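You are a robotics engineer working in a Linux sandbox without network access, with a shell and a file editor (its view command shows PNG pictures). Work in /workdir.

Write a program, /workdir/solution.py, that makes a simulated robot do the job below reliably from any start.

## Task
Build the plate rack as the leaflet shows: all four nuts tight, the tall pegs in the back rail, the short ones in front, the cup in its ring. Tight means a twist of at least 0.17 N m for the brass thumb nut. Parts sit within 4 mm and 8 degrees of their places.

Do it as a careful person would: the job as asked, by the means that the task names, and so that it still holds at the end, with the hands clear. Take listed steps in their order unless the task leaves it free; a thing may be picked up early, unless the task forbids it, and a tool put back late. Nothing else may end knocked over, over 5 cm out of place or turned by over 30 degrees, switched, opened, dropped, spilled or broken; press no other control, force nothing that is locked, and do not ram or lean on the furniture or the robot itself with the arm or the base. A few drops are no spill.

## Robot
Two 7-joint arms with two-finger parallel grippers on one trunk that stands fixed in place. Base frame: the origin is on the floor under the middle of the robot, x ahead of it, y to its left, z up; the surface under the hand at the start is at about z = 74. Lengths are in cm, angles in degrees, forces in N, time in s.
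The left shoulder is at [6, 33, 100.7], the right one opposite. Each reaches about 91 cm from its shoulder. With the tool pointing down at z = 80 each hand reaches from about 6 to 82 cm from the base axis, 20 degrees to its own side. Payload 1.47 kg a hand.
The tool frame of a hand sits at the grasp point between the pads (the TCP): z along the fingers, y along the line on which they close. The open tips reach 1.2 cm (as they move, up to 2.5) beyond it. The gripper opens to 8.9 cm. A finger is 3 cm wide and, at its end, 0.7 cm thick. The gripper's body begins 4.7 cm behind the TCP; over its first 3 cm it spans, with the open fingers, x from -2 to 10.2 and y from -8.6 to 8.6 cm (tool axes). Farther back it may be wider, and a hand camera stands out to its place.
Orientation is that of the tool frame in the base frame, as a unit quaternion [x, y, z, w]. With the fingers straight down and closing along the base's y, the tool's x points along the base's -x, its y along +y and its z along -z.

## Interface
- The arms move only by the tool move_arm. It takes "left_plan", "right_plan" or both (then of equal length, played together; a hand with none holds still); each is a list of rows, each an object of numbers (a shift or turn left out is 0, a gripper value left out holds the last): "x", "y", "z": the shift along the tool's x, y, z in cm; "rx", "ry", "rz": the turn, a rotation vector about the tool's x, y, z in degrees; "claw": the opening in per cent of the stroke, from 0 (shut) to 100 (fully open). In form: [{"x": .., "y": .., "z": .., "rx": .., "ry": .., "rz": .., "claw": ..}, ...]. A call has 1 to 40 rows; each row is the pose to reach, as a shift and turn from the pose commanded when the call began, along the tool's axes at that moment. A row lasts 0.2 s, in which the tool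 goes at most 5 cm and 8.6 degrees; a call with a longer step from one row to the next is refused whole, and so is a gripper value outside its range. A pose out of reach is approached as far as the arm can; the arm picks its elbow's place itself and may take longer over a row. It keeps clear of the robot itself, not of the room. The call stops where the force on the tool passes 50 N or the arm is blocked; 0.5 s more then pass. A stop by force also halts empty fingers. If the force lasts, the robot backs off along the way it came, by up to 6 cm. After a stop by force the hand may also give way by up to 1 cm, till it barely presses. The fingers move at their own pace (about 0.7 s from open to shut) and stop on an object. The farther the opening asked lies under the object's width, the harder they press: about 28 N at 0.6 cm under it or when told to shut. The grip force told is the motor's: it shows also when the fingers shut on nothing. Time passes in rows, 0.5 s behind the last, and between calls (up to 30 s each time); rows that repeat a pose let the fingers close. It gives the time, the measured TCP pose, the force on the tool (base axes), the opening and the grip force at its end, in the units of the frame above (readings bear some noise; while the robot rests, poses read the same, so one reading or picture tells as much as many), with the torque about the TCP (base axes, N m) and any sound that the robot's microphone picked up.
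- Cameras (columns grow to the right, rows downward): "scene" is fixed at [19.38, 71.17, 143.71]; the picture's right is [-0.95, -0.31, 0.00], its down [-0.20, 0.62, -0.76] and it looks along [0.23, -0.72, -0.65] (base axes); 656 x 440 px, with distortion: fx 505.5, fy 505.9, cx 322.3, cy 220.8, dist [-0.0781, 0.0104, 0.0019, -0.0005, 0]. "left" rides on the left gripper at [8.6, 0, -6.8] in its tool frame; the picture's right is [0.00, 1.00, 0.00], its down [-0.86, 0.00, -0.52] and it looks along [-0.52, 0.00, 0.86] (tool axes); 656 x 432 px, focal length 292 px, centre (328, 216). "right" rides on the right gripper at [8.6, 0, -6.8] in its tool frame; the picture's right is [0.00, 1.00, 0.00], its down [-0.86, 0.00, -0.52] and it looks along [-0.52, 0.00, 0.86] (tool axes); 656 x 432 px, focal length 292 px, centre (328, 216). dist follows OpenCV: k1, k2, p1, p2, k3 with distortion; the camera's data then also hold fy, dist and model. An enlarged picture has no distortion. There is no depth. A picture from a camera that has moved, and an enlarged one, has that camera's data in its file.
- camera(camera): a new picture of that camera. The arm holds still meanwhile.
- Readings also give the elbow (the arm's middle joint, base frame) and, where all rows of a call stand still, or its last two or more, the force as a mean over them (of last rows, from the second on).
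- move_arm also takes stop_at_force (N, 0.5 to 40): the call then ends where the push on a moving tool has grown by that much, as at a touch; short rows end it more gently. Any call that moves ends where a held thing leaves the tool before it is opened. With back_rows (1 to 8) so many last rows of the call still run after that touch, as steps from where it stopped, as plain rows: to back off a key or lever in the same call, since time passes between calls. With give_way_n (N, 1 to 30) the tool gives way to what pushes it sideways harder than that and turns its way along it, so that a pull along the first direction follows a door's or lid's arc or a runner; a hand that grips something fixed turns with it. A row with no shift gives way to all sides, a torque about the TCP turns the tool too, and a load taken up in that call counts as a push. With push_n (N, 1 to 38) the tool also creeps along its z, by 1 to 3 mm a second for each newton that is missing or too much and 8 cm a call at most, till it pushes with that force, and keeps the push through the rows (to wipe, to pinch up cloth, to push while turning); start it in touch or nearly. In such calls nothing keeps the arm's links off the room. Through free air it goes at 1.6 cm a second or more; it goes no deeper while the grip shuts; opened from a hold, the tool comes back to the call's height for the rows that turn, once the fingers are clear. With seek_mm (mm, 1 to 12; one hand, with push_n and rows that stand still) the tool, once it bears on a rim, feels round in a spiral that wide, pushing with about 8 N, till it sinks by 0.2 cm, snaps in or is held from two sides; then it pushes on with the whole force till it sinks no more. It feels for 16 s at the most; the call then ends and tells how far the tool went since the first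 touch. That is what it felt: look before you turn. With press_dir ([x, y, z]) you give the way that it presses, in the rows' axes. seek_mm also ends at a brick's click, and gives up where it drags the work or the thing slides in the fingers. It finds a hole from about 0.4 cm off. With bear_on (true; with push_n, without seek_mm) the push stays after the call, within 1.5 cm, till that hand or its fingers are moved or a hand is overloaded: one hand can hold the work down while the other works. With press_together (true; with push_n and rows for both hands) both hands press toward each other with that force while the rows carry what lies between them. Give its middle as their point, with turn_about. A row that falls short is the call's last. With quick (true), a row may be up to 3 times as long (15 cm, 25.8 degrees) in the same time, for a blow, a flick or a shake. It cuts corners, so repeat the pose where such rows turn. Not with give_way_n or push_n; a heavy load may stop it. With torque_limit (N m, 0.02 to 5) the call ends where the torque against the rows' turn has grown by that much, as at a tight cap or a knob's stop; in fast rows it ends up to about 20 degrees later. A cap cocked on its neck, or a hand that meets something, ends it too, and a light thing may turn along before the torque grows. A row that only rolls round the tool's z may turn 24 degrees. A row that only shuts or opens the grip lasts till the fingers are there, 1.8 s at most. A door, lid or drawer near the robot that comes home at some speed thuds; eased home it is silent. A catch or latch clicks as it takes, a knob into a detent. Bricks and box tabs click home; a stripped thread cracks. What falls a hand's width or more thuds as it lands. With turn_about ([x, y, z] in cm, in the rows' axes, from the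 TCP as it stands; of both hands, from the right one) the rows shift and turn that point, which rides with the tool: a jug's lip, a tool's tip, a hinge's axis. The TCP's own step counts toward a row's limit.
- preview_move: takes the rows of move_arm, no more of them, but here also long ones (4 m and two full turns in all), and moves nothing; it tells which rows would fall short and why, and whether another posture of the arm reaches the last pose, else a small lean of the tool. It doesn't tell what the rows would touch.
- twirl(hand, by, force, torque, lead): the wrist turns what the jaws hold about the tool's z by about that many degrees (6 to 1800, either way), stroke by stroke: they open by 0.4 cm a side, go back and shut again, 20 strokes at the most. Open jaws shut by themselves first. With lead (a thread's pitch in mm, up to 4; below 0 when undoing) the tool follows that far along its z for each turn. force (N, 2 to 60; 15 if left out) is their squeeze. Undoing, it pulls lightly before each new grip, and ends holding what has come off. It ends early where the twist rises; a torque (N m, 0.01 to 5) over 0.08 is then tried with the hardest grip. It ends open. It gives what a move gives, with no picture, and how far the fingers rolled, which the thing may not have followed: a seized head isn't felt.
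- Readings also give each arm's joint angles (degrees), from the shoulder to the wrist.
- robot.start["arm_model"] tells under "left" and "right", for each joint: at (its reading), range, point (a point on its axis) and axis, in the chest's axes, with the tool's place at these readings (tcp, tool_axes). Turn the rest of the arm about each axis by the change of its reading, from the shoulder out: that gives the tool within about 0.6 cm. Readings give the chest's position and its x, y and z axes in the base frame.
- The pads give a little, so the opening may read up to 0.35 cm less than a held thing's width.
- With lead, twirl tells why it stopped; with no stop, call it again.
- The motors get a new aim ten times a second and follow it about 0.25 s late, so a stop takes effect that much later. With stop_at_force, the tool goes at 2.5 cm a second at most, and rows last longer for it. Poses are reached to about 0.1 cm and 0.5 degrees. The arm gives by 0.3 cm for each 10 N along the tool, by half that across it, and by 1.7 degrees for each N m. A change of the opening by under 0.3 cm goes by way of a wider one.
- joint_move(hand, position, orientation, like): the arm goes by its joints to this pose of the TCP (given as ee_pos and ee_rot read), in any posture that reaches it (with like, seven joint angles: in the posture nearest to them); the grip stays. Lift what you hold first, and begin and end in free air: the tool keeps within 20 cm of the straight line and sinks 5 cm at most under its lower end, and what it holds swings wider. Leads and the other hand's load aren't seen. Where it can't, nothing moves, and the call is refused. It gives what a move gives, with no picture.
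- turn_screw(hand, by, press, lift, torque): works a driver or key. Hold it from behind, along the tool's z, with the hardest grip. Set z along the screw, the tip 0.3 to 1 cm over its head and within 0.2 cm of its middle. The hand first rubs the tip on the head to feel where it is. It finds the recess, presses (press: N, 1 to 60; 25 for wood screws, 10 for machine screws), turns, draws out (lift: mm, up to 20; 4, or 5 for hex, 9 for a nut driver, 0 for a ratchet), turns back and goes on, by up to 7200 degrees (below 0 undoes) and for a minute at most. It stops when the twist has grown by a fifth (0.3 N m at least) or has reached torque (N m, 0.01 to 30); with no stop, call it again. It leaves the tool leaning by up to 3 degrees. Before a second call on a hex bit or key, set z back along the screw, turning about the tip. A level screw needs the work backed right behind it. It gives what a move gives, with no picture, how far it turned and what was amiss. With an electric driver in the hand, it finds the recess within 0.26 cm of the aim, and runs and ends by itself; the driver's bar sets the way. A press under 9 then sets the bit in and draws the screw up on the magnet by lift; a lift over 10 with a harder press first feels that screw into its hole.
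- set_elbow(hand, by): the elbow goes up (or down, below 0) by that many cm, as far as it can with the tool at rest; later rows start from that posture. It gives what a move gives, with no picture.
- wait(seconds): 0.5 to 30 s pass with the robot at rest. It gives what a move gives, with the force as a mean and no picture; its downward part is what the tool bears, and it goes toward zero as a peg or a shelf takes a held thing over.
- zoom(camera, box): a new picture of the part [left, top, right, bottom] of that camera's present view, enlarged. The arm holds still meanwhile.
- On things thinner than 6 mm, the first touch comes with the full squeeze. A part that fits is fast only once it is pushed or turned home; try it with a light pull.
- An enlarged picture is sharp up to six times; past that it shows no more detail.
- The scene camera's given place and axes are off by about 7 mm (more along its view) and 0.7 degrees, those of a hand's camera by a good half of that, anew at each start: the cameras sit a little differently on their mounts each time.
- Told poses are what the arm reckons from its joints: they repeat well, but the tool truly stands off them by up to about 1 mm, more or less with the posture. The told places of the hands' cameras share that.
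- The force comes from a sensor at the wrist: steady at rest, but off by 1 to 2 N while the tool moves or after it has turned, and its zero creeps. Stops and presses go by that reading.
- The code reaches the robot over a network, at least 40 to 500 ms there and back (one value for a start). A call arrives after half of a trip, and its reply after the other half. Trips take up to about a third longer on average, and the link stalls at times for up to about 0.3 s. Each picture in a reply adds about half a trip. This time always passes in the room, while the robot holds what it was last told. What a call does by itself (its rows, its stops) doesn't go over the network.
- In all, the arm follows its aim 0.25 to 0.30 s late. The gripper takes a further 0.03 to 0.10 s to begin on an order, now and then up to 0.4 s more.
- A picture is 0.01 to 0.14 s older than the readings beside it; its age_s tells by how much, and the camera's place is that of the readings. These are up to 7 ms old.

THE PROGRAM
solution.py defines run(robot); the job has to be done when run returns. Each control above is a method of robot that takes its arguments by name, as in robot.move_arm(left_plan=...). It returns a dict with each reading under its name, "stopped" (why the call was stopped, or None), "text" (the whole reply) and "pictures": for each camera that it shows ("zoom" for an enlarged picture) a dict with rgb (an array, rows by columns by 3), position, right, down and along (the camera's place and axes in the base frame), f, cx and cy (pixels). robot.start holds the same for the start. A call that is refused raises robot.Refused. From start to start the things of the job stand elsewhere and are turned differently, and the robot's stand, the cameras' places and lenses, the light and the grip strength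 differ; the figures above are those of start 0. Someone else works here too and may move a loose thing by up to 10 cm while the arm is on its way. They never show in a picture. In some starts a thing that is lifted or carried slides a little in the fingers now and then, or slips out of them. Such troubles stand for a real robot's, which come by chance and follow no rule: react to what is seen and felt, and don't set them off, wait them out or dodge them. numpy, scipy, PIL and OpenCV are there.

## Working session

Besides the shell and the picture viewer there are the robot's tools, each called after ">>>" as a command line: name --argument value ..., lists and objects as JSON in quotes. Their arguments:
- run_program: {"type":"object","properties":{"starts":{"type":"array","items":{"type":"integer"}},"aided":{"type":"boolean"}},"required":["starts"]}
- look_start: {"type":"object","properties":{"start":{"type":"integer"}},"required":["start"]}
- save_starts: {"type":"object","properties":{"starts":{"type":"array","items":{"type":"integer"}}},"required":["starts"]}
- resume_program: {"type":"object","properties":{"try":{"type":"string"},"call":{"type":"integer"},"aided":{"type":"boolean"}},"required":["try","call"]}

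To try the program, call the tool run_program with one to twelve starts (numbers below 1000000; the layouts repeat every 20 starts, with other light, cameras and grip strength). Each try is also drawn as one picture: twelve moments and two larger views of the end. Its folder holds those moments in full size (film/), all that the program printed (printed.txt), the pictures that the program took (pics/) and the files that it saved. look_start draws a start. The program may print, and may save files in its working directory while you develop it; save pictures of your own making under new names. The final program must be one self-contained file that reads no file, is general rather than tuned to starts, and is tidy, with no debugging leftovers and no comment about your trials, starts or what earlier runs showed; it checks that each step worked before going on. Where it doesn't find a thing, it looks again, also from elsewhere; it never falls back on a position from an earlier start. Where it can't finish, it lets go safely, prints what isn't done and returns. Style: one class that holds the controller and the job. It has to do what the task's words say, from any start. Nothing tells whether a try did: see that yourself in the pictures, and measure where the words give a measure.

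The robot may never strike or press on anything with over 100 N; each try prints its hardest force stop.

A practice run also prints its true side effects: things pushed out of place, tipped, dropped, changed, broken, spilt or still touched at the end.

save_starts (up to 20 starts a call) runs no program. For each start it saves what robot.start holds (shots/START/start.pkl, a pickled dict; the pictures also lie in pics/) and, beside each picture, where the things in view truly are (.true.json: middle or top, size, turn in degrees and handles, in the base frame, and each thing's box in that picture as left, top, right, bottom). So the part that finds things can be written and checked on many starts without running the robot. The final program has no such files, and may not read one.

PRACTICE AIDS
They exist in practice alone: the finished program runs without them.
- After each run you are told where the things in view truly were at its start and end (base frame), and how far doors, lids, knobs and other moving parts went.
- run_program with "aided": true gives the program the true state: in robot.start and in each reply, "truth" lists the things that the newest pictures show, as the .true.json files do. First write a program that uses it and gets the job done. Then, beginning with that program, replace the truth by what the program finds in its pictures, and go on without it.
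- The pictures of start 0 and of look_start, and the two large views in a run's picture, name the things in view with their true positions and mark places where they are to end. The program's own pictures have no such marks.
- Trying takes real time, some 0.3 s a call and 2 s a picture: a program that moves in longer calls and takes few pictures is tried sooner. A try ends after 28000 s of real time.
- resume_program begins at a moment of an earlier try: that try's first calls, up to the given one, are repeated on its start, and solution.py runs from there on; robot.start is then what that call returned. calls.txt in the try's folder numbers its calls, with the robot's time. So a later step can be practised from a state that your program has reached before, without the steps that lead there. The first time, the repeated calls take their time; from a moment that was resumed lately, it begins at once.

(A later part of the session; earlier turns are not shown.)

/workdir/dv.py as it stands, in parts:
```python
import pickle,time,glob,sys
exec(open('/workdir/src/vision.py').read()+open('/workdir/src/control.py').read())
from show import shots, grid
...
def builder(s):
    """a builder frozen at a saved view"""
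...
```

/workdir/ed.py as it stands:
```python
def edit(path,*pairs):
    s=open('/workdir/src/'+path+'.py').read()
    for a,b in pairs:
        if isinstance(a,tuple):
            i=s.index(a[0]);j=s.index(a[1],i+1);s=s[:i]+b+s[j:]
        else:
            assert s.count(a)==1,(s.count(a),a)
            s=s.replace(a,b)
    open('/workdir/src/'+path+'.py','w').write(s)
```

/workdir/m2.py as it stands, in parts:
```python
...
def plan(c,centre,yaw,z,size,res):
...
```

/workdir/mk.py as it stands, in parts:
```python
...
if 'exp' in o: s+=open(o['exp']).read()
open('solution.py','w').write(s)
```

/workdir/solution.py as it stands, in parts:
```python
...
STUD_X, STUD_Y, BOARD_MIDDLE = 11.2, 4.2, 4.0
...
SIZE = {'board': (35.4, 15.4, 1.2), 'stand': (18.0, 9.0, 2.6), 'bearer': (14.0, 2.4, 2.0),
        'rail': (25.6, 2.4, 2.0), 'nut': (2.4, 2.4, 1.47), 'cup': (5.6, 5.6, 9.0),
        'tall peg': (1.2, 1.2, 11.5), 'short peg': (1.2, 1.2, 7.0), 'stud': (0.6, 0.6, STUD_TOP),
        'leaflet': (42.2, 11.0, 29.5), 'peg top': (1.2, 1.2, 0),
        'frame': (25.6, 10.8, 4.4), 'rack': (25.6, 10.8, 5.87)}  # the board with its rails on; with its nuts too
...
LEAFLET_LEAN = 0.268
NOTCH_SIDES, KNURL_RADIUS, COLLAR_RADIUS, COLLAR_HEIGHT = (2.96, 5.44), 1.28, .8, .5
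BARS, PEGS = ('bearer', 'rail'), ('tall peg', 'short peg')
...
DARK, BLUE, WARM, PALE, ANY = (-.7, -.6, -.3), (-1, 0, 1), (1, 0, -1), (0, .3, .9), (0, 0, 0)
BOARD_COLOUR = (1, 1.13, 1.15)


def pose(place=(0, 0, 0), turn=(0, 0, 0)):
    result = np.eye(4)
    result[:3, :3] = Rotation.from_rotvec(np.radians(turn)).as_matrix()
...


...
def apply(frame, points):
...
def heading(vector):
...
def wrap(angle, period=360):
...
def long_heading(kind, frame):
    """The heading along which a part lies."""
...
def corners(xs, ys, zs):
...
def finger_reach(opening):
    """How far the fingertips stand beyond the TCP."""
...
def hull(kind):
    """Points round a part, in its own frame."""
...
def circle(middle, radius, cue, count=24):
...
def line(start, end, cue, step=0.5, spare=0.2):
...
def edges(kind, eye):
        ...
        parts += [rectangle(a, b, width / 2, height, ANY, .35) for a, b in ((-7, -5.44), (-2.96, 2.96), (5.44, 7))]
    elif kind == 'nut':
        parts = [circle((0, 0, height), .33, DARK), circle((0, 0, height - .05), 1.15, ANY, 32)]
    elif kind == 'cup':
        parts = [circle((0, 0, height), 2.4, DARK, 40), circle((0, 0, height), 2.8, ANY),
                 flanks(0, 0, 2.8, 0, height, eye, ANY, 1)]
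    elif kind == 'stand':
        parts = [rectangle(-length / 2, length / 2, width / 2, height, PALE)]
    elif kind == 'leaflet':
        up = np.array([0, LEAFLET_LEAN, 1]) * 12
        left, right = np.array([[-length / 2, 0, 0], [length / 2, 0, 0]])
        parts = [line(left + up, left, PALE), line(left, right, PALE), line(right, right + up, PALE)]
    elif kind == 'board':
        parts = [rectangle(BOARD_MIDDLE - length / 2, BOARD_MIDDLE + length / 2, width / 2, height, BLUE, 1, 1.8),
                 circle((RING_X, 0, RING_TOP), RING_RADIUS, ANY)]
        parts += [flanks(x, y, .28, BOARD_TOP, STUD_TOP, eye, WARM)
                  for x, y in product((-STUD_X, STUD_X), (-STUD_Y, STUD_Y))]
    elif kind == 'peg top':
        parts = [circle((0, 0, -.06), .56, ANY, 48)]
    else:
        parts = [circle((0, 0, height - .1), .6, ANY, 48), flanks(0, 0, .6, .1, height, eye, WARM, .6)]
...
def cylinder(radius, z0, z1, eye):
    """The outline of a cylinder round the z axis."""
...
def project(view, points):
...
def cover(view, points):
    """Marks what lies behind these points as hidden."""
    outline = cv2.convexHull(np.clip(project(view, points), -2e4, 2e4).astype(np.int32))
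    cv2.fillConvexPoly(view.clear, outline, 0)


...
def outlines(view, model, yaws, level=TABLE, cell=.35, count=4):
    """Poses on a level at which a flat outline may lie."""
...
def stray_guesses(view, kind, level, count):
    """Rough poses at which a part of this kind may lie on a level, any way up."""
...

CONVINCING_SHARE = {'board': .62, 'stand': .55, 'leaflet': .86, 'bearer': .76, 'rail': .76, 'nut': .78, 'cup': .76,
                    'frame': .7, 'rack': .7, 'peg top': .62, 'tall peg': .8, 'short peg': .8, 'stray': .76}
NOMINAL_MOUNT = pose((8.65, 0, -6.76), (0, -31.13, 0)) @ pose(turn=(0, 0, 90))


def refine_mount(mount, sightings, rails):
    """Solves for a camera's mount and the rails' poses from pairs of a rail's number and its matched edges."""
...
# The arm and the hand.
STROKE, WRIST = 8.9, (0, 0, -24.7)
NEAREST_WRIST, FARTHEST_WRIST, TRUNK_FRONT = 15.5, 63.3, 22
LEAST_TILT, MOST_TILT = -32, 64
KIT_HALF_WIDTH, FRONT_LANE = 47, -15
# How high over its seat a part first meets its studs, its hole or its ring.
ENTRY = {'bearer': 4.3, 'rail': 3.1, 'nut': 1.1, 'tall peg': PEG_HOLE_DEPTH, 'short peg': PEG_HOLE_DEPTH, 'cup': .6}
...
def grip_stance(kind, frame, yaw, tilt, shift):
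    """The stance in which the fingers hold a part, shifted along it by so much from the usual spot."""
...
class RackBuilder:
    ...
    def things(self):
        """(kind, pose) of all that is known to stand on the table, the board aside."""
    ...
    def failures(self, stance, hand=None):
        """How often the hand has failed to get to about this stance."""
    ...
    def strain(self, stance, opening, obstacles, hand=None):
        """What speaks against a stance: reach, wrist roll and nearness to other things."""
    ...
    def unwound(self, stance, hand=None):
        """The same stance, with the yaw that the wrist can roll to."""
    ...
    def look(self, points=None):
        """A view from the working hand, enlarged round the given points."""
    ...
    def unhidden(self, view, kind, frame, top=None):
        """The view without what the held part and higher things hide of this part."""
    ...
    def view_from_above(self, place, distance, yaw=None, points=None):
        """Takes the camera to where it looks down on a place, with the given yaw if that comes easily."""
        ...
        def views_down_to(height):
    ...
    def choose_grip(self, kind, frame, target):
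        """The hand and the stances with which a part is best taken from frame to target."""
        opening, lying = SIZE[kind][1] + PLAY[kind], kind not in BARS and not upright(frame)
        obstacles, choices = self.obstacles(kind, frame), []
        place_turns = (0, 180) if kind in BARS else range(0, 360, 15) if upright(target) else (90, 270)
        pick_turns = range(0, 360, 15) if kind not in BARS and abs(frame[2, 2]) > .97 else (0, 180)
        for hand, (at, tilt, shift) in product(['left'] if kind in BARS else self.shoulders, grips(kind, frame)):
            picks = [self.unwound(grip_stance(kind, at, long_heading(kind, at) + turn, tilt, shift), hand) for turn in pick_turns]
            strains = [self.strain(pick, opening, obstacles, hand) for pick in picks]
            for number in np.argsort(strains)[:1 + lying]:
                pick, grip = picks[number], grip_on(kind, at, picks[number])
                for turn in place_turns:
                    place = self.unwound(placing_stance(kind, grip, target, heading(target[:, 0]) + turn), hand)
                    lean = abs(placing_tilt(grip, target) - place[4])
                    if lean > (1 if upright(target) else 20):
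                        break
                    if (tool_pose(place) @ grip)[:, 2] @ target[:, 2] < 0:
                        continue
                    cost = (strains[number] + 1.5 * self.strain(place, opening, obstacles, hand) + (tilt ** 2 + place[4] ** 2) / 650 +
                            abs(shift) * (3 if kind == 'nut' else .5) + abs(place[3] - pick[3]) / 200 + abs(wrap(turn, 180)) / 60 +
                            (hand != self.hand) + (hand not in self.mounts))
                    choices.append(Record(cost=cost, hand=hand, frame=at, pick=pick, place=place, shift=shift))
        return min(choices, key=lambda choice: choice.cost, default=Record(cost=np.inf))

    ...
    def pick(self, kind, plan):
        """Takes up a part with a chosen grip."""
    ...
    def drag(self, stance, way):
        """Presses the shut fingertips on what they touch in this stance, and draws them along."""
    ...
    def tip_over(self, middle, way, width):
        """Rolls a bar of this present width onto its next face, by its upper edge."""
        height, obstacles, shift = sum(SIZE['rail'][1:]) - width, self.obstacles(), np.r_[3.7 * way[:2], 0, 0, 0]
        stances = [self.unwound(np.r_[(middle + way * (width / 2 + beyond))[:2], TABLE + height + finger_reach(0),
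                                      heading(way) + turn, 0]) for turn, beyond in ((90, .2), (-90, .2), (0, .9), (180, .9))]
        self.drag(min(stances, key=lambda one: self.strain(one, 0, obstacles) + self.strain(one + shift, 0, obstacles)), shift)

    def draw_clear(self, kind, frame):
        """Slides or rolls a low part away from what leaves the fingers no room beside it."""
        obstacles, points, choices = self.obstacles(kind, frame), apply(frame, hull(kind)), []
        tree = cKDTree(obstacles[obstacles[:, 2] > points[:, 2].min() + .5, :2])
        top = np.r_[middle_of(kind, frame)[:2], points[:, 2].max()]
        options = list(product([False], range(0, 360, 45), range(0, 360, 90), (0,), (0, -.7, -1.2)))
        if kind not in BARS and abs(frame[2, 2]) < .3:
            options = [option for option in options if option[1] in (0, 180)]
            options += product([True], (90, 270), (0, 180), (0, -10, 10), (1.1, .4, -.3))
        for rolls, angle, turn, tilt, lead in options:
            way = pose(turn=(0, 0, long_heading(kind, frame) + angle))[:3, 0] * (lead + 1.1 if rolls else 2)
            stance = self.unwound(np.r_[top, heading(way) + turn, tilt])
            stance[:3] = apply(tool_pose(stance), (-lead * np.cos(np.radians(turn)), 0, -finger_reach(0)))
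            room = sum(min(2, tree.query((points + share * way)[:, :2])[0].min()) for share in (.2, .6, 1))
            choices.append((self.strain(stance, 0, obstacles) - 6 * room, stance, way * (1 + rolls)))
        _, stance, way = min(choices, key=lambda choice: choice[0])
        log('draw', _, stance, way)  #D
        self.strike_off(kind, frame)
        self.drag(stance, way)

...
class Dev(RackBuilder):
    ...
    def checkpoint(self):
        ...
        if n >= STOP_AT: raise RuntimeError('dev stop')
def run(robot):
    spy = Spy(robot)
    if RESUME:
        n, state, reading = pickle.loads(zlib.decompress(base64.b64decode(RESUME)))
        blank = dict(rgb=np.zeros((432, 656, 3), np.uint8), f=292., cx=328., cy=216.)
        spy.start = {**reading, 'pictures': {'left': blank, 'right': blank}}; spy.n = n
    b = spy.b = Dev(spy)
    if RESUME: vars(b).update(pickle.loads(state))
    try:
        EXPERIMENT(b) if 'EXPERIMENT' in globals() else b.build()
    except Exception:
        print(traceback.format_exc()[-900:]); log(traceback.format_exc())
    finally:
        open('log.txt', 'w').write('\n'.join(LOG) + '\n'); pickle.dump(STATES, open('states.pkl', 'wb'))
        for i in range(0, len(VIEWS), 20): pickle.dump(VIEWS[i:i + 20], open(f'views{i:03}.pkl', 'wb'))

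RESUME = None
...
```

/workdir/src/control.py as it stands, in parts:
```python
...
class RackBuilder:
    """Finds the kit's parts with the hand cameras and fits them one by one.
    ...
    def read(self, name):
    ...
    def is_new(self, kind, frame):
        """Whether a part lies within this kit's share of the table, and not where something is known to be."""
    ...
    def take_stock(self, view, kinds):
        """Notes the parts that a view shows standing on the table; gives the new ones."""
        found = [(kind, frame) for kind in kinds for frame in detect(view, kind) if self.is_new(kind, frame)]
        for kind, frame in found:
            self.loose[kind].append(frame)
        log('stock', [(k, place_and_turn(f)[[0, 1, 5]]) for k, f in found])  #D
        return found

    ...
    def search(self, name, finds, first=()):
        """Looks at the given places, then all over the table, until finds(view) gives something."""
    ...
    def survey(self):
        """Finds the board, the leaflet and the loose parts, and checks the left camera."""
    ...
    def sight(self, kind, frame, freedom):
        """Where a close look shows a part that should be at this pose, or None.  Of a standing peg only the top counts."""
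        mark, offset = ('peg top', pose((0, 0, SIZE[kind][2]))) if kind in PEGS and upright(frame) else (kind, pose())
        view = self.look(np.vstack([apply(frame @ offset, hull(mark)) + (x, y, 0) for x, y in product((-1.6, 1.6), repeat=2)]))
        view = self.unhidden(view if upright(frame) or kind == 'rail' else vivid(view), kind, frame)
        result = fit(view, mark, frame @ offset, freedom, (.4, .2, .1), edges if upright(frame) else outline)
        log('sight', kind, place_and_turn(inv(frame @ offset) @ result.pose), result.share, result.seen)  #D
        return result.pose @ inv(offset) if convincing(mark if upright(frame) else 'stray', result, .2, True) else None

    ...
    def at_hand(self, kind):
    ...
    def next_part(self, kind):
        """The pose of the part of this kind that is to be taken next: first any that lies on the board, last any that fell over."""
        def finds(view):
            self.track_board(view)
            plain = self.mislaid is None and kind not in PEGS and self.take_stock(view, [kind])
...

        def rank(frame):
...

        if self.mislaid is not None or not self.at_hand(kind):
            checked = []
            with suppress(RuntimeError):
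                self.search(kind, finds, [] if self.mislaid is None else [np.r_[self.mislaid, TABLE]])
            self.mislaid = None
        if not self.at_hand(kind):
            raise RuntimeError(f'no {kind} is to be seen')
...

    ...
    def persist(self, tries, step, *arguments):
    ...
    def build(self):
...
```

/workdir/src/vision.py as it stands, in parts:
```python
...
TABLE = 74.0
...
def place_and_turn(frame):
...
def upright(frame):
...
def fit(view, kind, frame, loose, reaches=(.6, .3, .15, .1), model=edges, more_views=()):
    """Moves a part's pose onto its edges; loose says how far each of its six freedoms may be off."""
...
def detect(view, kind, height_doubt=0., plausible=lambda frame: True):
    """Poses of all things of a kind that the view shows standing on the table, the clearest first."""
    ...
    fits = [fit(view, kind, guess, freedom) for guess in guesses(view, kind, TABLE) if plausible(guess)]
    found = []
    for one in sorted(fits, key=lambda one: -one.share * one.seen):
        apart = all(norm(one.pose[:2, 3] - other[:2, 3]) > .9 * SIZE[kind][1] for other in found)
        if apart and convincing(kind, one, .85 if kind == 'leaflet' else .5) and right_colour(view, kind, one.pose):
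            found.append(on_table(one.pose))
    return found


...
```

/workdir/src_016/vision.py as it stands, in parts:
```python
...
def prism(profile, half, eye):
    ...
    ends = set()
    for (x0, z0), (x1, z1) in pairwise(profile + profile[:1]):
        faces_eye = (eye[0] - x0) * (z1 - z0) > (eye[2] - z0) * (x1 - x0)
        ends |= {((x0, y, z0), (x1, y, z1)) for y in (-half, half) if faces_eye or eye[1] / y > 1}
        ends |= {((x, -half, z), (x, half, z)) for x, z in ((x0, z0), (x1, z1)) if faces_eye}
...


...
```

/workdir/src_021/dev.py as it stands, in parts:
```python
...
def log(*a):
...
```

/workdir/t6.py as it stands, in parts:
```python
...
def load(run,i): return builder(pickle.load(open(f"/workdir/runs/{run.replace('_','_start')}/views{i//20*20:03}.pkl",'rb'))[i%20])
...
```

View /workdir/pics/m.png

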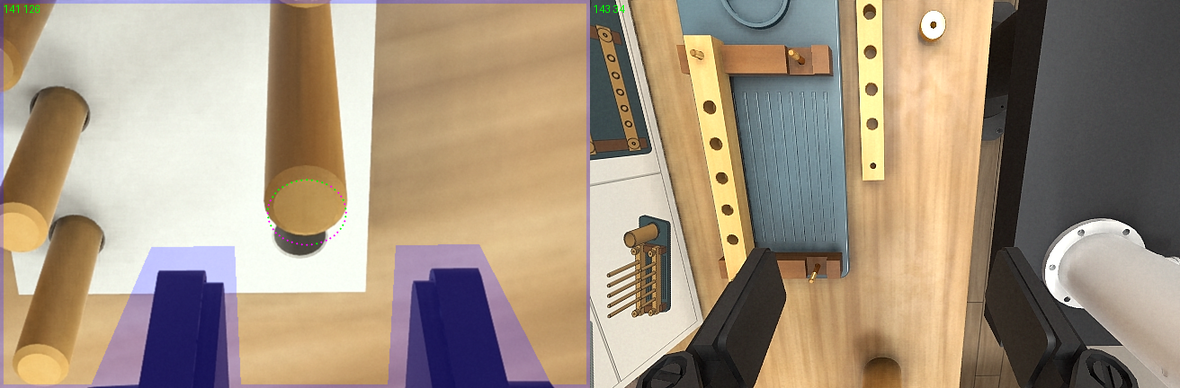

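```bash
cd /workdir && cat > e4.py <<'E'
from ed import edit
edit('control',
("""        result = fit(view, mark, frame @ offset, freedom, (.4, .2, .1), edges if upright(frame) else outline)
""","""        result = max((fit(view, mark, frame @ offset, freedom, reaches, edges if upright(frame) else outline)
                      for reaches in ((.4, .2, .1), (.12, .1, .1))), key=lambda result: result.share)
"""),
("""        found = [(kind, frame) for kind in kinds for frame in detect(view, kind) if self.is_new(kind, frame)]
        for kind, frame in found:
            self.loose[kind].append(frame)
        log('stock', [(k, place_and_turn(f)[[0, 1, 5]]) for k, f in found])  #D
""","""        found = []
        for kind in kinds:
            new = [frame for frame in detect(view, kind) if self.is_new(kind, frame)]
            self.loose[kind] += new
            found += new
            if new: log('stock', kind, [place_and_turn(f)[[0, 1, 5]] for f in new])  #D
"""),
("""        if self.mislaid is not None or not self.at_hand(kind):
            checked = []
            with suppress(RuntimeError):
                self.search(kind, finds, [] if self.mislaid is None else [np.r_[self.mislaid, TABLE]])
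            self.mislaid = None
""","""        wanted = 1 if self.mislaid is None else sum(seat.kind == kind and not seat.done for seat in self.seats)
        if len(self.at_hand(kind)) < wanted:
            checked = []
            with suppress(RuntimeError):
                self.search(kind, finds, [] if self.mislaid is None else [np.r_[self.mislaid, TABLE]])
        self.mislaid = None
"""))
E
python3 e4.py; cat > t26.py <<'E'
from t6 import *
import re
for f in sorted(glob.glob('runs/02[012]*/log.txt')):
    L=open(f).read().split('\n')
    for i,l in enumerate(L):
        if l.startswith('sight') and float(l.split()[-2])<(.61 if 'peg' in l else .8):
            n=int(re.search(r' V(\d+)',L[i-1]).group(1)); s=pickle.load(open(f[:-7]+f'views{n//20*20:03}.pkl','rb'))[n%20]; b,v=builder(s)
            print(f[5:-8],n,l.split()[-2],'->',end=' '); b.sight(**s['args'])
E
python3 t26.py | sed 's/  */ /g'
```

```text
020_start108 45 0.714 -> sight nut [-0.06 -0.02 0.04 0. 0. 0. ] 0.732 1.000
020_start108 95 0.562 -> sight tall peg [0.01 0.01 0. 0. 0. 0. ] 0.750 1.000
020_start108 119 0.604 -> sight short peg [0.07 0.06 0.02 0. 0. 0. ] 0.958 1.000
020_start110 39 0.733 -> sight nut [-0.25 0.02 0.02 0. 0. 0. ] 0.733 0.804
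020_start110 40 0.732 -> sight nut [ 0.06 -0.18 0.06 0. 0. -0. ] 0.804 1.000
020_start110 49 0.756 -> sight nut [-0.2 0.01 0.01 -0. -0. 0. ] 0.756 0.804
020_start110 112 0.476 -> sight short peg [ 0.02 -0.01 -0. 0. -0. -0. ] 0.476 0.438
020_start110 131 0 -> sight nut [0. 0. 0. 0. 0. 0.] 0 0
020_start111 40 0.125 -> sight nut [ 0.07 -0.02 0. 0. 0. -0. ] 0.125 1.000
020_start111 56 0.778 -> sight nut [-0.21 0.01 0.01 -0. 0. 0. ] 0.778 0.804
020_start111 59 0.604 -> sight tall peg [0.11 0.03 0. 0. 0. 0. ] 0.604 1.000
020_start111 144 0 -> sight cup [0. 0. 0. 0. 0. 0.] 0 0
020_start112 123 0.521 -> sight short peg [0. 0. 0.01 0. 0. 0. ] 0.771 1.000
020_start113 51 0.75 -> sight nut [ 0.07 -0.04 0.03 0. 0. -0. ] 0.750 1.000
020_start113 121 0.583 -> sight short peg [ 0.03 0.08 0. 0. 0. -0. ] 0.708 1.000
020_start114 41 0 -> sight nut [-0.04 0.05 0. 0. 0. 0. ] 0.000 1.000
020_start114 49 0.732 -> sight nut [-0.03 -0.11 0.04 0. 0. -0. ] 0.750 1.000
020_start114 77 0.583 -> sight tall peg [-0.01 -0.02 0. 0. 0. -0. ] 0.896 1.000
020_start114 83 0.583 -> sight tall peg [ 0.06 -0.01 0. 0. 0. -0. ] 0.896 1.000
020_start115 41 0.786 -> sight nut [-0.01 -0.05 0.04 0. 0. -0. ] 0.786 1.000
020_start115 46 0.714 -> sight nut [-0. -0.01 0.03 0. 0. 0. ] 0.732 1.000
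020_start115 95 0.6 -> sight short peg [ 0.03 0.03 0. -0. 0. 0. ] 0.818 0.458
020_start116 44 0.714 -> sight nut [ 0.06 -0.09 0.04 0. 0. 0. ] 0.714 1.000
020_start116 49 0.732 -> sight nut [ 0.02 -0.03 0.04 0. 0. 0. ] 0.750 1.000
020_start117 49 0.75 -> sight nut [-0.02 -0.25 0.06 0. 0. -0. ] 0.750 1.000
020_start117 54 0.768 -> sight nut [-0.04 -0.04 0.03 0. 0. 0. ] 0.768 1.000
020_start117 59 0.161 -> sight nut [ 0.05 -0.16 0. 0. 0. 0. ] 0.161 1.000
020_start117 61 0 -> sight nut [0. 0. 0. 0. 0. 0.] 0 0
020_start118 73 0.25 -> sight nut [ 0.06 0.07 -0.01 0. 0. 0. ] 0.286 1.000
020_start99 51 0.589 -> sight nut [0.12 0.06 0. 0. 0. 0. ] 0.625 1.000
020_start99 55 0.786 -> sight nut [ 0.04 0.01 0. -0. -0. -0. ] 0.804 1.000
021_start115 41 0.768 -> sight nut [ 0.09 -0.13 0.05 0. 0. -0. ] 0.804 1.000
021_start115 46 0.732 -> sight nut [ 0.01 -0.14 0.04 0. 0. -0. ] 0.732 1.000
021_start117 41 0.732 -> sight nut [ 0.02 -0.13 0.03 0. 0. 0. ] 0.732 1.000
021_start117 46 0.696 -> sight nut [ 0.06 -0.15 0.04 0. 0. 0. ] 0.696 1.000
021_start119 45 0.786 -> sight nut [-0.04 -0.06 0.03 0. 0. 0. ] 0.786 1.000
021_start119 51 0.643 -> sight nut [0.04 0.03 0. 0. 0. 0. ] 0.679 1.000
021_start119 55 0.696 -> sight nut [ 0.04 -0.02 0. -0. 0. -0. ] 0.696 1.000
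021_start119 65 0.479 -> sight tall peg [ 0.01 -0.03 0.01 0. 0. 0. ] 0.688 1.000
021_start119 85 0.604 -> sight tall peg [ 0.03 -0.05 0. 0. 0. 0. ] 0.771 1.000
021_start119 130 0.75 -> sight nut [-0.04 0.01 0.02 0. 0. 0. ] 0.750 1.000
021_start120 45 0.75 -> sight nut [0.01 0.02 0. 0. 0. 0. ] 0.768 1.000
021_start120 130 0 -> sight nut [0. 0. 0. 0. 0. 0.] 0 0
021_start120 132 0 -> sight nut [-0. 0. 0. 0. 0. 0.] 0 0
021_start120 134 0 -> sight tall peg [-0. 0. 0. 0. 0. 0.] 0 0
021_start121 21 0.743 -> sight bearer [ 0.01 0.01 0.01 -0. 0.28 -0.03] 0.743 0.267
021_start122 45 0.268 -> sight nut [-0.03 0.1 -0. 0. 0. 0. ] 0.268 1.000
021_start122 126 0.786 -> sight nut [-0.02 0.01 0.02 0. 0. -0. ] 0.804 1.000
021_start123 38 0.752 -> sight rail [ 0.07 -0.01 0.01 0. 1.02 -0.23] 0.752 0.607
021_start123 44 0.714 -> sight nut [-0.09 0.06 0.03 0. 0. -0. ] 0.714 1.000
021_start123 49 0.714 -> sight nut [-0.09 0.05 0.04 0. 0. 0. ] 0.714 1.000
021_start124 128 0.714 -> sight nut [0. 0.03 0.01 0. 0. 0. ] 0.714 1.000
021_start125 64 0.545 -> sight tall peg [-0.01 0.01 0. 0. -0. 0. ] 0.571 0.438
021_start125 71 0.542 -> sight tall peg [ 0.02 -0.02 0.02 0. 0. 0. ] 0.729 1.000
021_start125 77 0.542 -> sight tall peg [-0. 0.03 0.02 0. 0. 0. ] 0.812 1.000
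021_start126 55 0.779 -> sight nut [-0.02 0.01 -0.07 -0.35 -0.11 -0. ] 0.794 1.000
021_start126 59 0.675 -> sight nut [-0.05 -0.02 -0.02 -0.02 0.08 0. ] 0.675 1.000
021_start126 140 0.768 -> sight nut [-0.01 -0.02 0.02 0. 0. 0. ] 0.786 1.000
021_start127 56 0.768 -> sight nut [0.09 0.06 0. 0. 0. 0. ] 0.768 1.000
021_start127 95 0.604 -> sight tall peg [ 0.06 0.01 0. 0. 0. -0. ] 0.938 1.000
021_start127 136 0 -> sight nut [0. 0. 0. 0. 0. 0.] 0 0
021_start127 138 0 -> sight nut [-0. 0. 0. 0. 0. 0.] 0 0
021_start127 140 0 -> sight tall peg [0. 0. 0. 0. 0. 0.] 0 0
021_start128 119 0.761 -> sight nut [-0.01 -0.01 0.01 0. 0. -0. ] 0.783 0.821
021_start128 126 0.604 -> sight tall peg [0.03 0. 0.02 0. 0. 0. ] 0.875 1.000
022_start128 46 0.75 -> sight nut [0.07 0.02 0.03 0. 0. 0. ] 0.786 1.000
022_start128 60 0.661 -> sight nut [ 0.24 -0.24 0.04 0. 0. 0. ] 0.661 1.000
022_start129 40 0.75 -> sight nut [-0.08 -0.14 0.05 0. 0. -0. ] 0.750 1.000
022_start129 50 0.143 -> sight nut [0.07 0.04 0. 0. 0. 0. ] 0.179 1.000
022_start129 52 0 -> sight nut [-0. 0. 0. 0. 0. 0.] 0 0
022_start129 113 0 -> sight short peg [ 0. 0. 0. -0. -0. -0.] 0 0
022_start130 40 0.75 -> sight nut [ 0.02 -0.05 0.05 0. 0. 0. ] 0.750 1.000
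022_start130 83 0.583 -> sight tall peg [ 0.03 0.02 0.02 0. 0. -0. ] 0.729 1.000
022_start130 177 0 -> sight nut [ 0. -0. 0. 0. 0. 0.] 0 0
022_start131 40 0.768 -> sight nut [-0.22 -0.25 0.05 0. 0. -0. ] 0.768 1.000
022_start132 32 0.0495 -> sight rail [ 0.18 -0.03 0. 0. 0. -0.39] 0.049 0.883
022_start132 108 0 -> sight short peg [-0. 0. 0. -0. -0. -0.] 0 0
022_start134 42 0.786 -> sight nut [-0.01 -0.09 0.05 0. 0. 0. ] 0.786 1.000
022_start134 47 0.714 -> sight nut [-0.06 -0. 0.04 0. 0. -0. ] 0.714 1.000
022_start134 100 0.604 -> sight short peg [ 0.08 -0. 0. 0. 0. -0. ] 0.875 1.000
022_start136 25 0.738 -> sight bearer [-0.01 0.01 0.01 -0. -0.04 0.4 ] 0.762 0.307
022_start136 47 0.768 -> sight nut [ 0.05 -0.16 0.04 0. 0. 0. ] 0.768 1.000
022_start137 41 0.714 -> sight nut [ 0.06 -0.14 0.04 0. 0. 0. ] 0.732 1.000
022_start137 46 0.75 -> sight nut [ 0. -0.08 0.04 0. 0. 0. ] 0.750 1.000
022_start137 63 0.146 -> sight tall peg [-0.13 0.01 0. 0. 0. 0. ] 0.146 1.000
022_start140 36 0.614 -> sight rail [ 0.08 0. 0. 0. 0.47 -1.44] 0.614 0.641
022_start140 48 0.786 -> sight nut [-0.03 -0.05 0.05 0. 0. 0. ] 0.786 1.000
022_start140 53 0.732 -> sight nut [-0.06 -0.1 0.04 0. 0. 0. ] 0.732 1.000
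022_start140 143 0.542 -> sight short peg [-0.04 0.01 0.01 0. 0. -0. ] 0.771 1.000
022_start140 148 0.694 -> sight cup [ 0.08 -0.03 -0.08 0.12 0.22 -0. ] 0.694 1.000
022_start141 36 0 -> sight nut [0.01 0. 0. 0. 0. 0. ] 0.000 1.000
022_start141 97 0.786 -> sight nut [ 0. -0.09 0.05 0. 0. 0. ] 0.786 1.000
022_start141 102 0.768 -> sight nut [ 0.05 -0.1 0.04 0. 0. -0. ] 0.768 1.000
022_start141 126 0.479 -> sight tall peg [ 0.07 -0.01 0. 0. 0. 0. ] 0.917 1.000
022_start143 132 0.0417 -> sight short peg [-0.06 0.1 0. 0. 0. 0. ] 0.042 1.000
```

```bash
cd /workdir && cat > e4.py <<'E'
from ed import edit
edit('control',
("""            if not self.mounts:  #D
                self.persist(4, self.survey)
""","""            self.persist(4, self.survey)
"""))
edit('dev',("    def checkpoint(self):","    def survey(self):\n        if not RESUME: super().survey()\n    def checkpoint(self):"))
E
python3 e4.py; cat > final.py <<'E'
"""writes the plain single-file program"""
import sys
s=open('src/vision.py').read()+open('src/control.py').read()
s='\n'.join(l for l in s.split('\n') if not l.endswith('#D')).rstrip()+'\n\n\ndef run(robot):\n    RackBuilder(robot).build()\n'
assert 'log(' not in s.replace('np.log(','') and '#D' not in s
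compile(s,'s','exec'); open(sys.argv[1] if len(sys.argv)>1 else 'solution.py','w').write(s)
E
python3 final.py /tmp/f.py; awk 'length>120{print FILENAME":"FNR": "$0}' /tmp/f.py | cut -c8-; python3 -m pyflakes /tmp/f.py; python3 -m pycodestyle --max-line-length=120 /tmp/f.py | head -3; wc /tmp/f.py
```

```text
py:113:         return corners(np.linspace(-.5, .5, int(length)) * length, np.linspace(-.5, .5, 4) * width, np.linspace(0, height, 4))
py:212:     ends += [((x0, y, z0), (x1, y, z1)) for (x0, z0), (x1, z1) in pairwise(profile + profile[:1]) for y in (-half, half)]
py:233:             parts += [circle((side * (length / 2 - (1.6 if kind == 'rail' else 2.8)), 0, 0), .35, ANY, 10) for side in (-1, 1)]
py:236:         parts = cylinder(width / 2, COLLAR_HEIGHT, height, eye)[:2] + [circle((0, 0, z), radius, ANY) for z, radius in face]
py:394:     return sum(cv2.filter2D(part(slope), -1, part(kernel), borderType=cv2.BORDER_CONSTANT) for part in (np.real, np.imag))
py:448:     found = outlines(view, shape, range(0, 360 if kind in ('nut', 'bearer') else 180, 10 if kind == 'nut' else 3), level,
py:477:     spots = line((-15, .3, 1.1), (15, .3, 1.1), ANY) if kind == 'leaflet' else circle((0, 0, SIZE[kind][2]), radius, ANY)
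py:829:         return np.sum((excess / (6, .2, 5, .5, 25, 3, .8, .08, 1.2, .08, .25, .7)) ** 2) + 15 * self.failures(stance, hand)
py:870:             lane = [np.r_[end[:3] + self.board[:3, 1] * min(0, FRONT_LANE - apply(inv(self.board), end[:3])[1]), end[3:]]
py:994:             cover(view, apply(self.leaflet, [(x * width, LEAFLET_LEAN * z, z) for x in (-.5, .5) for z in (1.5, height)]))
py:1032:         rough = [guess for z in levels for guess in stray_guesses(views_down_to(TABLE + z + 1)[0], kind, TABLE + z, count)]
py:1055:             views = [self.view_from_above(apply(across, (0, side * distance, 0)), distance, None, points) for side in (-.3, .3)]
py:1066:         around = [origin + (x, y, 0) for x, y in ((-13, 0), (0, 0), (-13, 25), (4, 27), (-13, -22), (3, -27), (-13, -38))]
py:1119:                     pegs = [fit(view, 'peg top', stand.pose @ top, (.3, .3, 0, 0, 0, 0), (.4, .15)).share for top in tops]
py:1139:                 result = max((fit(free, 'rail', rail @ pose((0, y, 0)), freedom, (1, .6, .3, .15, .1)) for y in (0, -1, 1)),
py:1190:         rail = fit(self.unhidden(view, 'rail', self.board @ local), 'rail', board @ local, (.1, .1, 0, 0, 0, .3), (.15, .1))
py:1194:         """Where a close look shows a part that should be at this pose, or None.  Of a standing peg only the top counts."""
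py:1196:         view = self.look(np.vstack([apply(frame @ offset, hull(mark)) + (x, y, 0) for x, y in product((-1.6, 1.6), repeat=2)]))
py:1243:             picks = [self.unwound(grip_stance(kind, at, long_heading(kind, at) + turn, tilt, shift), hand) for turn in pick_turns]
py:1254:                     cost = (strains[number] + 1.5 * self.strain(place, opening, obstacles, hand) + (tilt ** 2 + place[4] ** 2) / 650 +
py:1255:                             abs(shift) * (3 if kind == 'nut' else .5) + abs(place[3] - pick[3]) / 200 + abs(wrap(turn, 180)) / 60 +
py:1272:         """The pose of the part of this kind that is to be taken next: first any that lies on the board, last any that fell over."""
py:1326:         turn = wrap(long_heading(kind, seen) - long_heading(kind, plan.frame)) if kind in BARS or abs(seen[2, 2]) < .9 else 0
py:1380:                                       heading(way) + turn, 0]) for turn, beyond in ((90, .2), (-90, .2), (0, .9), (180, .9))]
py:1381:         self.drag(min(stances, key=lambda one: self.strain(one, 0, obstacles) + self.strain(one + shift, 0, obstacles)), shift)
py:1452:             spot = {'bearer': (.7 * x, 0), 'nut': (np.clip(x - 6 * ahead[0], -9, 9), -3 * ahead[1]), 'rail': (5 * ahead[0], 0),
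py:1497:         return seat.kind == self.held.kind and square and norm(offset[:2, 3]) < .6 and offset[2, 3] < ENTRY[seat.kind] - .2
py:1508:                 if seen is not None and norm((seen - target)[:2, 3]) < .8 and abs(seen[2, 0]) < (.035 if kind in BARS else .09):
 1618 10769 86448 /tmp/f.py
python3.13: No module named pyflakes
python3.13: No module named pycodestyle
```

```bash
cd /workdir && cat > e4.py <<'E'
from ed import edit
edit('vision',
("""        return corners(np.linspace(-.5, .5, int(length)) * length, np.linspace(-.5, .5, 4) * width, np.linspace(0, height, 4))
""","""        return corners(np.linspace(-.5, .5, int(length)), np.linspace(-.5, .5, 4), np.linspace(0, 1, 4)) * SIZE[kind]
"""),
("""    ends += [((x0, y, z0), (x1, y, z1)) for (x0, z0), (x1, z1) in pairwise(profile + profile[:1]) for y in (-half, half)]
""","""    for (x0, z0), (x1, z1) in pairwise(profile + profile[:1]):
        ends += [((x0, y, z0), (x1, y, z1)) for y in (-half, half)]
"""),
("""            parts += [circle((side * (length / 2 - (1.6 if kind == 'rail' else 2.8)), 0, 0), .35, ANY, 10) for side in (-1, 1)]
""","""            hole = STUD_X if kind == 'rail' else STUD_Y
            parts += [circle((x, 0, 0), .35, ANY, 10) for x in (-hole, hole)]
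"""),
("""        parts = cylinder(width / 2, COLLAR_HEIGHT, height, eye)[:2] + [circle((0, 0, z), radius, ANY) for z, radius in face]
""","""        parts = cylinder(width / 2, COLLAR_HEIGHT, height, eye)[:2]
        parts += [circle((0, 0, z), radius, ANY) for z, radius in face]
"""),
("""    return sum(cv2.filter2D(part(slope), -1, part(kernel), borderType=cv2.BORDER_CONSTANT) for part in (np.real, np.imag))
""","""    return sum(cv2.filter2D(part(slope), -1, part(kernel), borderType=cv2.BORDER_CONSTANT)
               for part in (np.real, np.imag))
"""),
("""    found = outlines(view, shape, range(0, 360 if kind in ('nut', 'bearer') else 180, 10 if kind == 'nut' else 3), level,
                     .15 if kind in PEGS + ('nut',) else .25, count)
    turns = [(roll, 0, 0) for roll in range(0, 360, 45)] if kind in BARS else \\
        [(0, pitch, 0) for pitch in ((0, -12, 12, -24, 24) if kind in PEGS else (0, -40, 140, 180))]
""","""    yaws = range(0, 360 if kind in ('nut', 'bearer') else 180, 10 if kind == 'nut' else 3)
    found = outlines(view, shape, yaws, level, .15 if kind in PEGS + ('nut',) else .25, count)
    if kind in BARS:
        turns = [(roll, 0, 0) for roll in range(0, 360, 45)]
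    else:
        turns = [(0, pitch, 0) for pitch in ((0, -12, 12, -24, 24) if kind in PEGS else (0, -40, 140, 180))]
"""),
("""    spots = line((-15, .3, 1.1), (15, .3, 1.1), ANY) if kind == 'leaflet' else circle((0, 0, SIZE[kind][2]), radius, ANY)
""","""    if kind == 'leaflet':
        spots = line((-15, .3, 1.1), (15, .3, 1.1), ANY)
    else:
        spots = circle((0, 0, SIZE[kind][2]), radius, ANY)
"""),
("""CONVINCING_SHARE = {'board': .62, 'stand': .55, 'leaflet': .86, 'bearer': .76, 'rail': .76, 'nut': .78, 'cup': .76,
                    'frame': .7, 'rack': .7, 'peg top': .62, 'tall peg': .8, 'short peg': .8, 'stray': .76}
NOMINAL_MOUNT = pose((8.65, 0, -6.76), (0, -31.13, 0)) @ pose(turn=(0, 0, 90))


""",""),
("""BOARD_COLOUR = (1, 1.13, 1.15)
""","""BOARD_COLOUR = (1, 1.13, 1.15)
# The share of a thing's edges that a picture has to bear out.
CONVINCING_SHARE = {'board': .62, 'stand': .55, 'leaflet': .86, 'bearer': .76, 'rail': .76, 'nut': .78, 'cup': .76,
                    'frame': .7, 'rack': .7, 'peg top': .62, 'tall peg': .8, 'short peg': .8, 'stray': .76}
"""),
("""    outline = cv2.convexHull(np.clip(project(view, points), -2e4, 2e4).astype(np.int32))
    cv2.fillConvexPoly(view.clear, outline, 0)
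""","""    border = cv2.convexHull(np.clip(project(view, points), -2e4, 2e4).astype(np.int32))
    cv2.fillConvexPoly(view.clear, border, 0)
"""))
edit('control',
("""STROKE, WRIST = 8.9, (0, 0, -24.7)
""","""STROKE, WRIST = 8.9, (0, 0, -24.7)
NOMINAL_MOUNT = pose((8.65, 0, -6.76), (0, -31.13, 0)) @ pose(turn=(0, 0, 90))
"""),
("""        return np.sum((excess / (6, .2, 5, .5, 25, 3, .8, .08, 1.2, .08, .25, .7)) ** 2) + 15 * self.failures(stance, hand)
""","""        bearable = (6, .2, 5, .5, 25, 3, .8, .08, 1.2, .08, .25, .7)
        return np.sum((excess / bearable) ** 2) + 15 * self.failures(stance, hand)
"""),
("""            lane = [np.r_[end[:3] + self.board[:3, 1] * min(0, FRONT_LANE - apply(inv(self.board), end[:3])[1]), end[3:]]
                    for end in (first, last)]
""","""            backward = np.r_[self.board[:3, 1], 0, 0]
            lane = [end + backward * min(0, FRONT_LANE - apply(inv(self.board), end[:3])[1]) for end in (first, last)]
"""),
("""            cover(view, apply(self.leaflet, [(x * width, LEAFLET_LEAN * z, z) for x in (-.5, .5) for z in (1.5, height)]))
""","""            sheet = [(x * width, LEAFLET_LEAN * z, z) for x in (-.5, .5) for z in (1.5, height)]
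            cover(view, apply(self.leaflet, sheet))
"""),
("""        rough = [guess for z in levels for guess in stray_guesses(views_down_to(TABLE + z + 1)[0], kind, TABLE + z, count)]
""","""        rough = [guess for z in np.add(levels, TABLE)
                 for guess in stray_guesses(views_down_to(z + 1)[0], kind, z, count)]
"""),
("""            views = [self.view_from_above(apply(across, (0, side * distance, 0)), distance, None, points) for side in (-.3, .3)]
""","""            views = [self.view_from_above(apply(across, (0, side * distance, 0)), distance, None, points)
                     for side in (-.3, .3)]
"""),
("""        around = [origin + (x, y, 0) for x, y in ((-13, 0), (0, 0), (-13, 25), (4, 27), (-13, -22), (3, -27), (-13, -38))]
""","""        around = [origin + (x, y, 0) for x, y in SEARCH_PATTERN]
"""),
("""KIT_HALF_WIDTH, FRONT_LANE = 47, -15
""","""# Round the board: how far its parts lie to either side, where loads pass before it, and where to look for things.
KIT_HALF_WIDTH, FRONT_LANE = 47, -15
SEARCH_PATTERN = (-13, 0), (0, 0), (-13, 25), (4, 27), (-13, -22), (3, -27), (-13, -38)
"""),
("""                    pegs = [fit(view, 'peg top', stand.pose @ top, (.3, .3, 0, 0, 0, 0), (.4, .15)).share for top in tops]
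                    found.append((np.mean(pegs), stand.pose))
""","""                    pegs = [fit(view, 'peg top', stand.pose @ top, (.3, .3, 0, 0, 0, 0), (.4, .15)) for top in tops]
                    found.append((np.mean([peg.share for peg in pegs]), stand.pose))
"""),
("""                result = max((fit(free, 'rail', rail @ pose((0, y, 0)), freedom, (1, .6, .3, .15, .1)) for y in (0, -1, 1)),
                             key=lambda result: result.share)
""","""                result = max((fit(free, 'rail', rail @ pose((0, y, 0)), freedom, (1, .6, .3, .15, .1))
                              for y in (0, -1, 1)), key=lambda result: result.share)
"""),
("""        rail = fit(self.unhidden(view, 'rail', self.board @ local), 'rail', board @ local, (.1, .1, 0, 0, 0, .3), (.15, .1))
""","""        view = self.unhidden(view, 'rail', self.board @ local)
        rail = fit(view, 'rail', board @ local, (.1, .1, 0, 0, 0, .3), (.15, .1))
"""),
("""Where a close look shows a part that should be at this pose, or None.  Of a standing peg only the top counts.""",
 """Where a close look shows a part that should be at this pose, or None; a standing peg is known by its top."""),
("""        view = self.look(np.vstack([apply(frame @ offset, hull(mark)) + (x, y, 0) for x, y in product((-1.6, 1.6), repeat=2)]))
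""","""        points = apply(frame @ offset, hull(mark))
        view = self.look(np.vstack([points + (x, y, 0) for x, y in product((-1.6, 1.6), repeat=2)]))
"""),
("""            picks = [self.unwound(grip_stance(kind, at, long_heading(kind, at) + turn, tilt, shift), hand) for turn in pick_turns]
""","""            picks = [self.unwound(grip_stance(kind, at, long_heading(kind, at) + turn, tilt, shift), hand)
                     for turn in pick_turns]
"""),
(("""                    cost = (strains[number] + 1.5""","""                    choices.append(Record(cost=cost"""),
"""                    cost = strains[number] + 1.5 * self.strain(place, opening, obstacles, hand)
                    cost += (tilt ** 2 + place[4] ** 2) / 650 + abs(shift) * (3 if kind == 'nut' else .5)
                    cost += abs(place[3] - pick[3]) / 200 + abs(wrap(turn, 180)) / 60
                    cost += (hand != self.hand) + (hand not in self.mounts)
"""),
("""The pose of the part of this kind that is to be taken next: first any that lies on the board, last any that fell over.""",
 """The pose of the part to take next: first any that lies on the board, last any that fell over."""),
("""        turn = wrap(long_heading(kind, seen) - long_heading(kind, plan.frame)) if kind in BARS or abs(seen[2, 2]) < .9 else 0
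""","""        lying = kind in BARS or abs(seen[2, 2]) < .9
        turn = wrap(long_heading(kind, seen) - long_heading(kind, plan.frame)) if lying else 0
"""),
(("""        stances = [self.unwound(np.r_[(middle + way""","""    def draw_clear"""),
"""        edge = np.r_[(middle + way * width / 2)[:2], TABLE + height + finger_reach(0), heading(way), 0]
        stances = [self.unwound(edge + np.r_[beyond * way[:2], 0, turn, 0])
                   for turn, beyond in ((90, .2), (-90, .2), (0, .9), (180, .9))]
        strains = [self.strain(stance, 0, obstacles) + self.strain(stance + shift, 0, obstacles) for stance in stances]
        self.drag(stances[np.argmin(strains)], shift)

"""),
("""            spot = {'bearer': (.7 * x, 0), 'nut': (np.clip(x - 6 * ahead[0], -9, 9), -3 * ahead[1]), 'rail': (5 * ahead[0], 0),
""","""            spot = {'bearer': (.7 * x, 0), 'rail': (5 * ahead[0], 0),
                    'nut': (np.clip(x - 6 * ahead[0], -9, 9), -3 * ahead[1]),
"""),
("""        return seat.kind == self.held.kind and square and norm(offset[:2, 3]) < .6 and offset[2, 3] < ENTRY[seat.kind] - .2
""","""        inside = norm(offset[:2, 3]) < .6 and offset[2, 3] < ENTRY[seat.kind] - .2
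        return seat.kind == self.held.kind and square and inside
"""),
("""                if seen is not None and norm((seen - target)[:2, 3]) < .8 and abs(seen[2, 0]) < (.035 if kind in BARS else .09):
""","""                level = seen is not None and abs(seen[2, 0]) < (.035 if kind in BARS else .09)
                if level and norm((seen - target)[:2, 3]) < .8:
"""))
E
python3 e4.py; python3 final.py /tmp/f.py; awk 'length>120{print FNR": "$0}' /tmp/f.py; python3 - <<'E'
import ast,builtins,symtable
s=open('/tmp/f.py').read(); g={}; exec(s,g)
def walk(t):
    for y in t.get_symbols():
        if y.is_global() and y.is_referenced() and y.get_name() not in g and not hasattr(builtins,y.get_name()): print('undefined',t.get_name(),y.get_name())
        if t.get_type()=='function' and y.is_local() and y.is_assigned() and not y.is_referenced() and y.get_name()!='_' and not any(y.get_name() in c.get_identifiers() for c in t.get_children()): print('unused',t.get_name(),y.get_name())
    for c in t.get_children(): walk(c)
walk(symtable.symtable(s,'s','exec'))
import re
for n in list(g)+list(vars(g['RackBuilder'])):
    if not n.startswith('__') and len(re.findall(r'\b'+n+r'\b',s))<2: print('never used',n)
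E
python3 final.py; cp solution.py /tmp/solution_023.py; rm -rf src_023; cp -r src src_023
```

```text
undefined top y
undefined top x
unused rectangle ends
unused prism x0
unused prism z0
unused prism x1
unused prism z1
unused match_edges across
unused fit now
unused rounds places
unused outlines places
unused outlines slope
unused outlines best
unused guesses origin
unused guesses apart
unused stray_guesses turns
unused detect freedom
unused rack_plan peg_floor
unused route backward
unused view_from_above width
unused view_from_above height
unused take_strays distance
unused take_strays points
unused take_strays across
unused sight points
unused tip_over obstacles
unused tip_over edge
never used run
```

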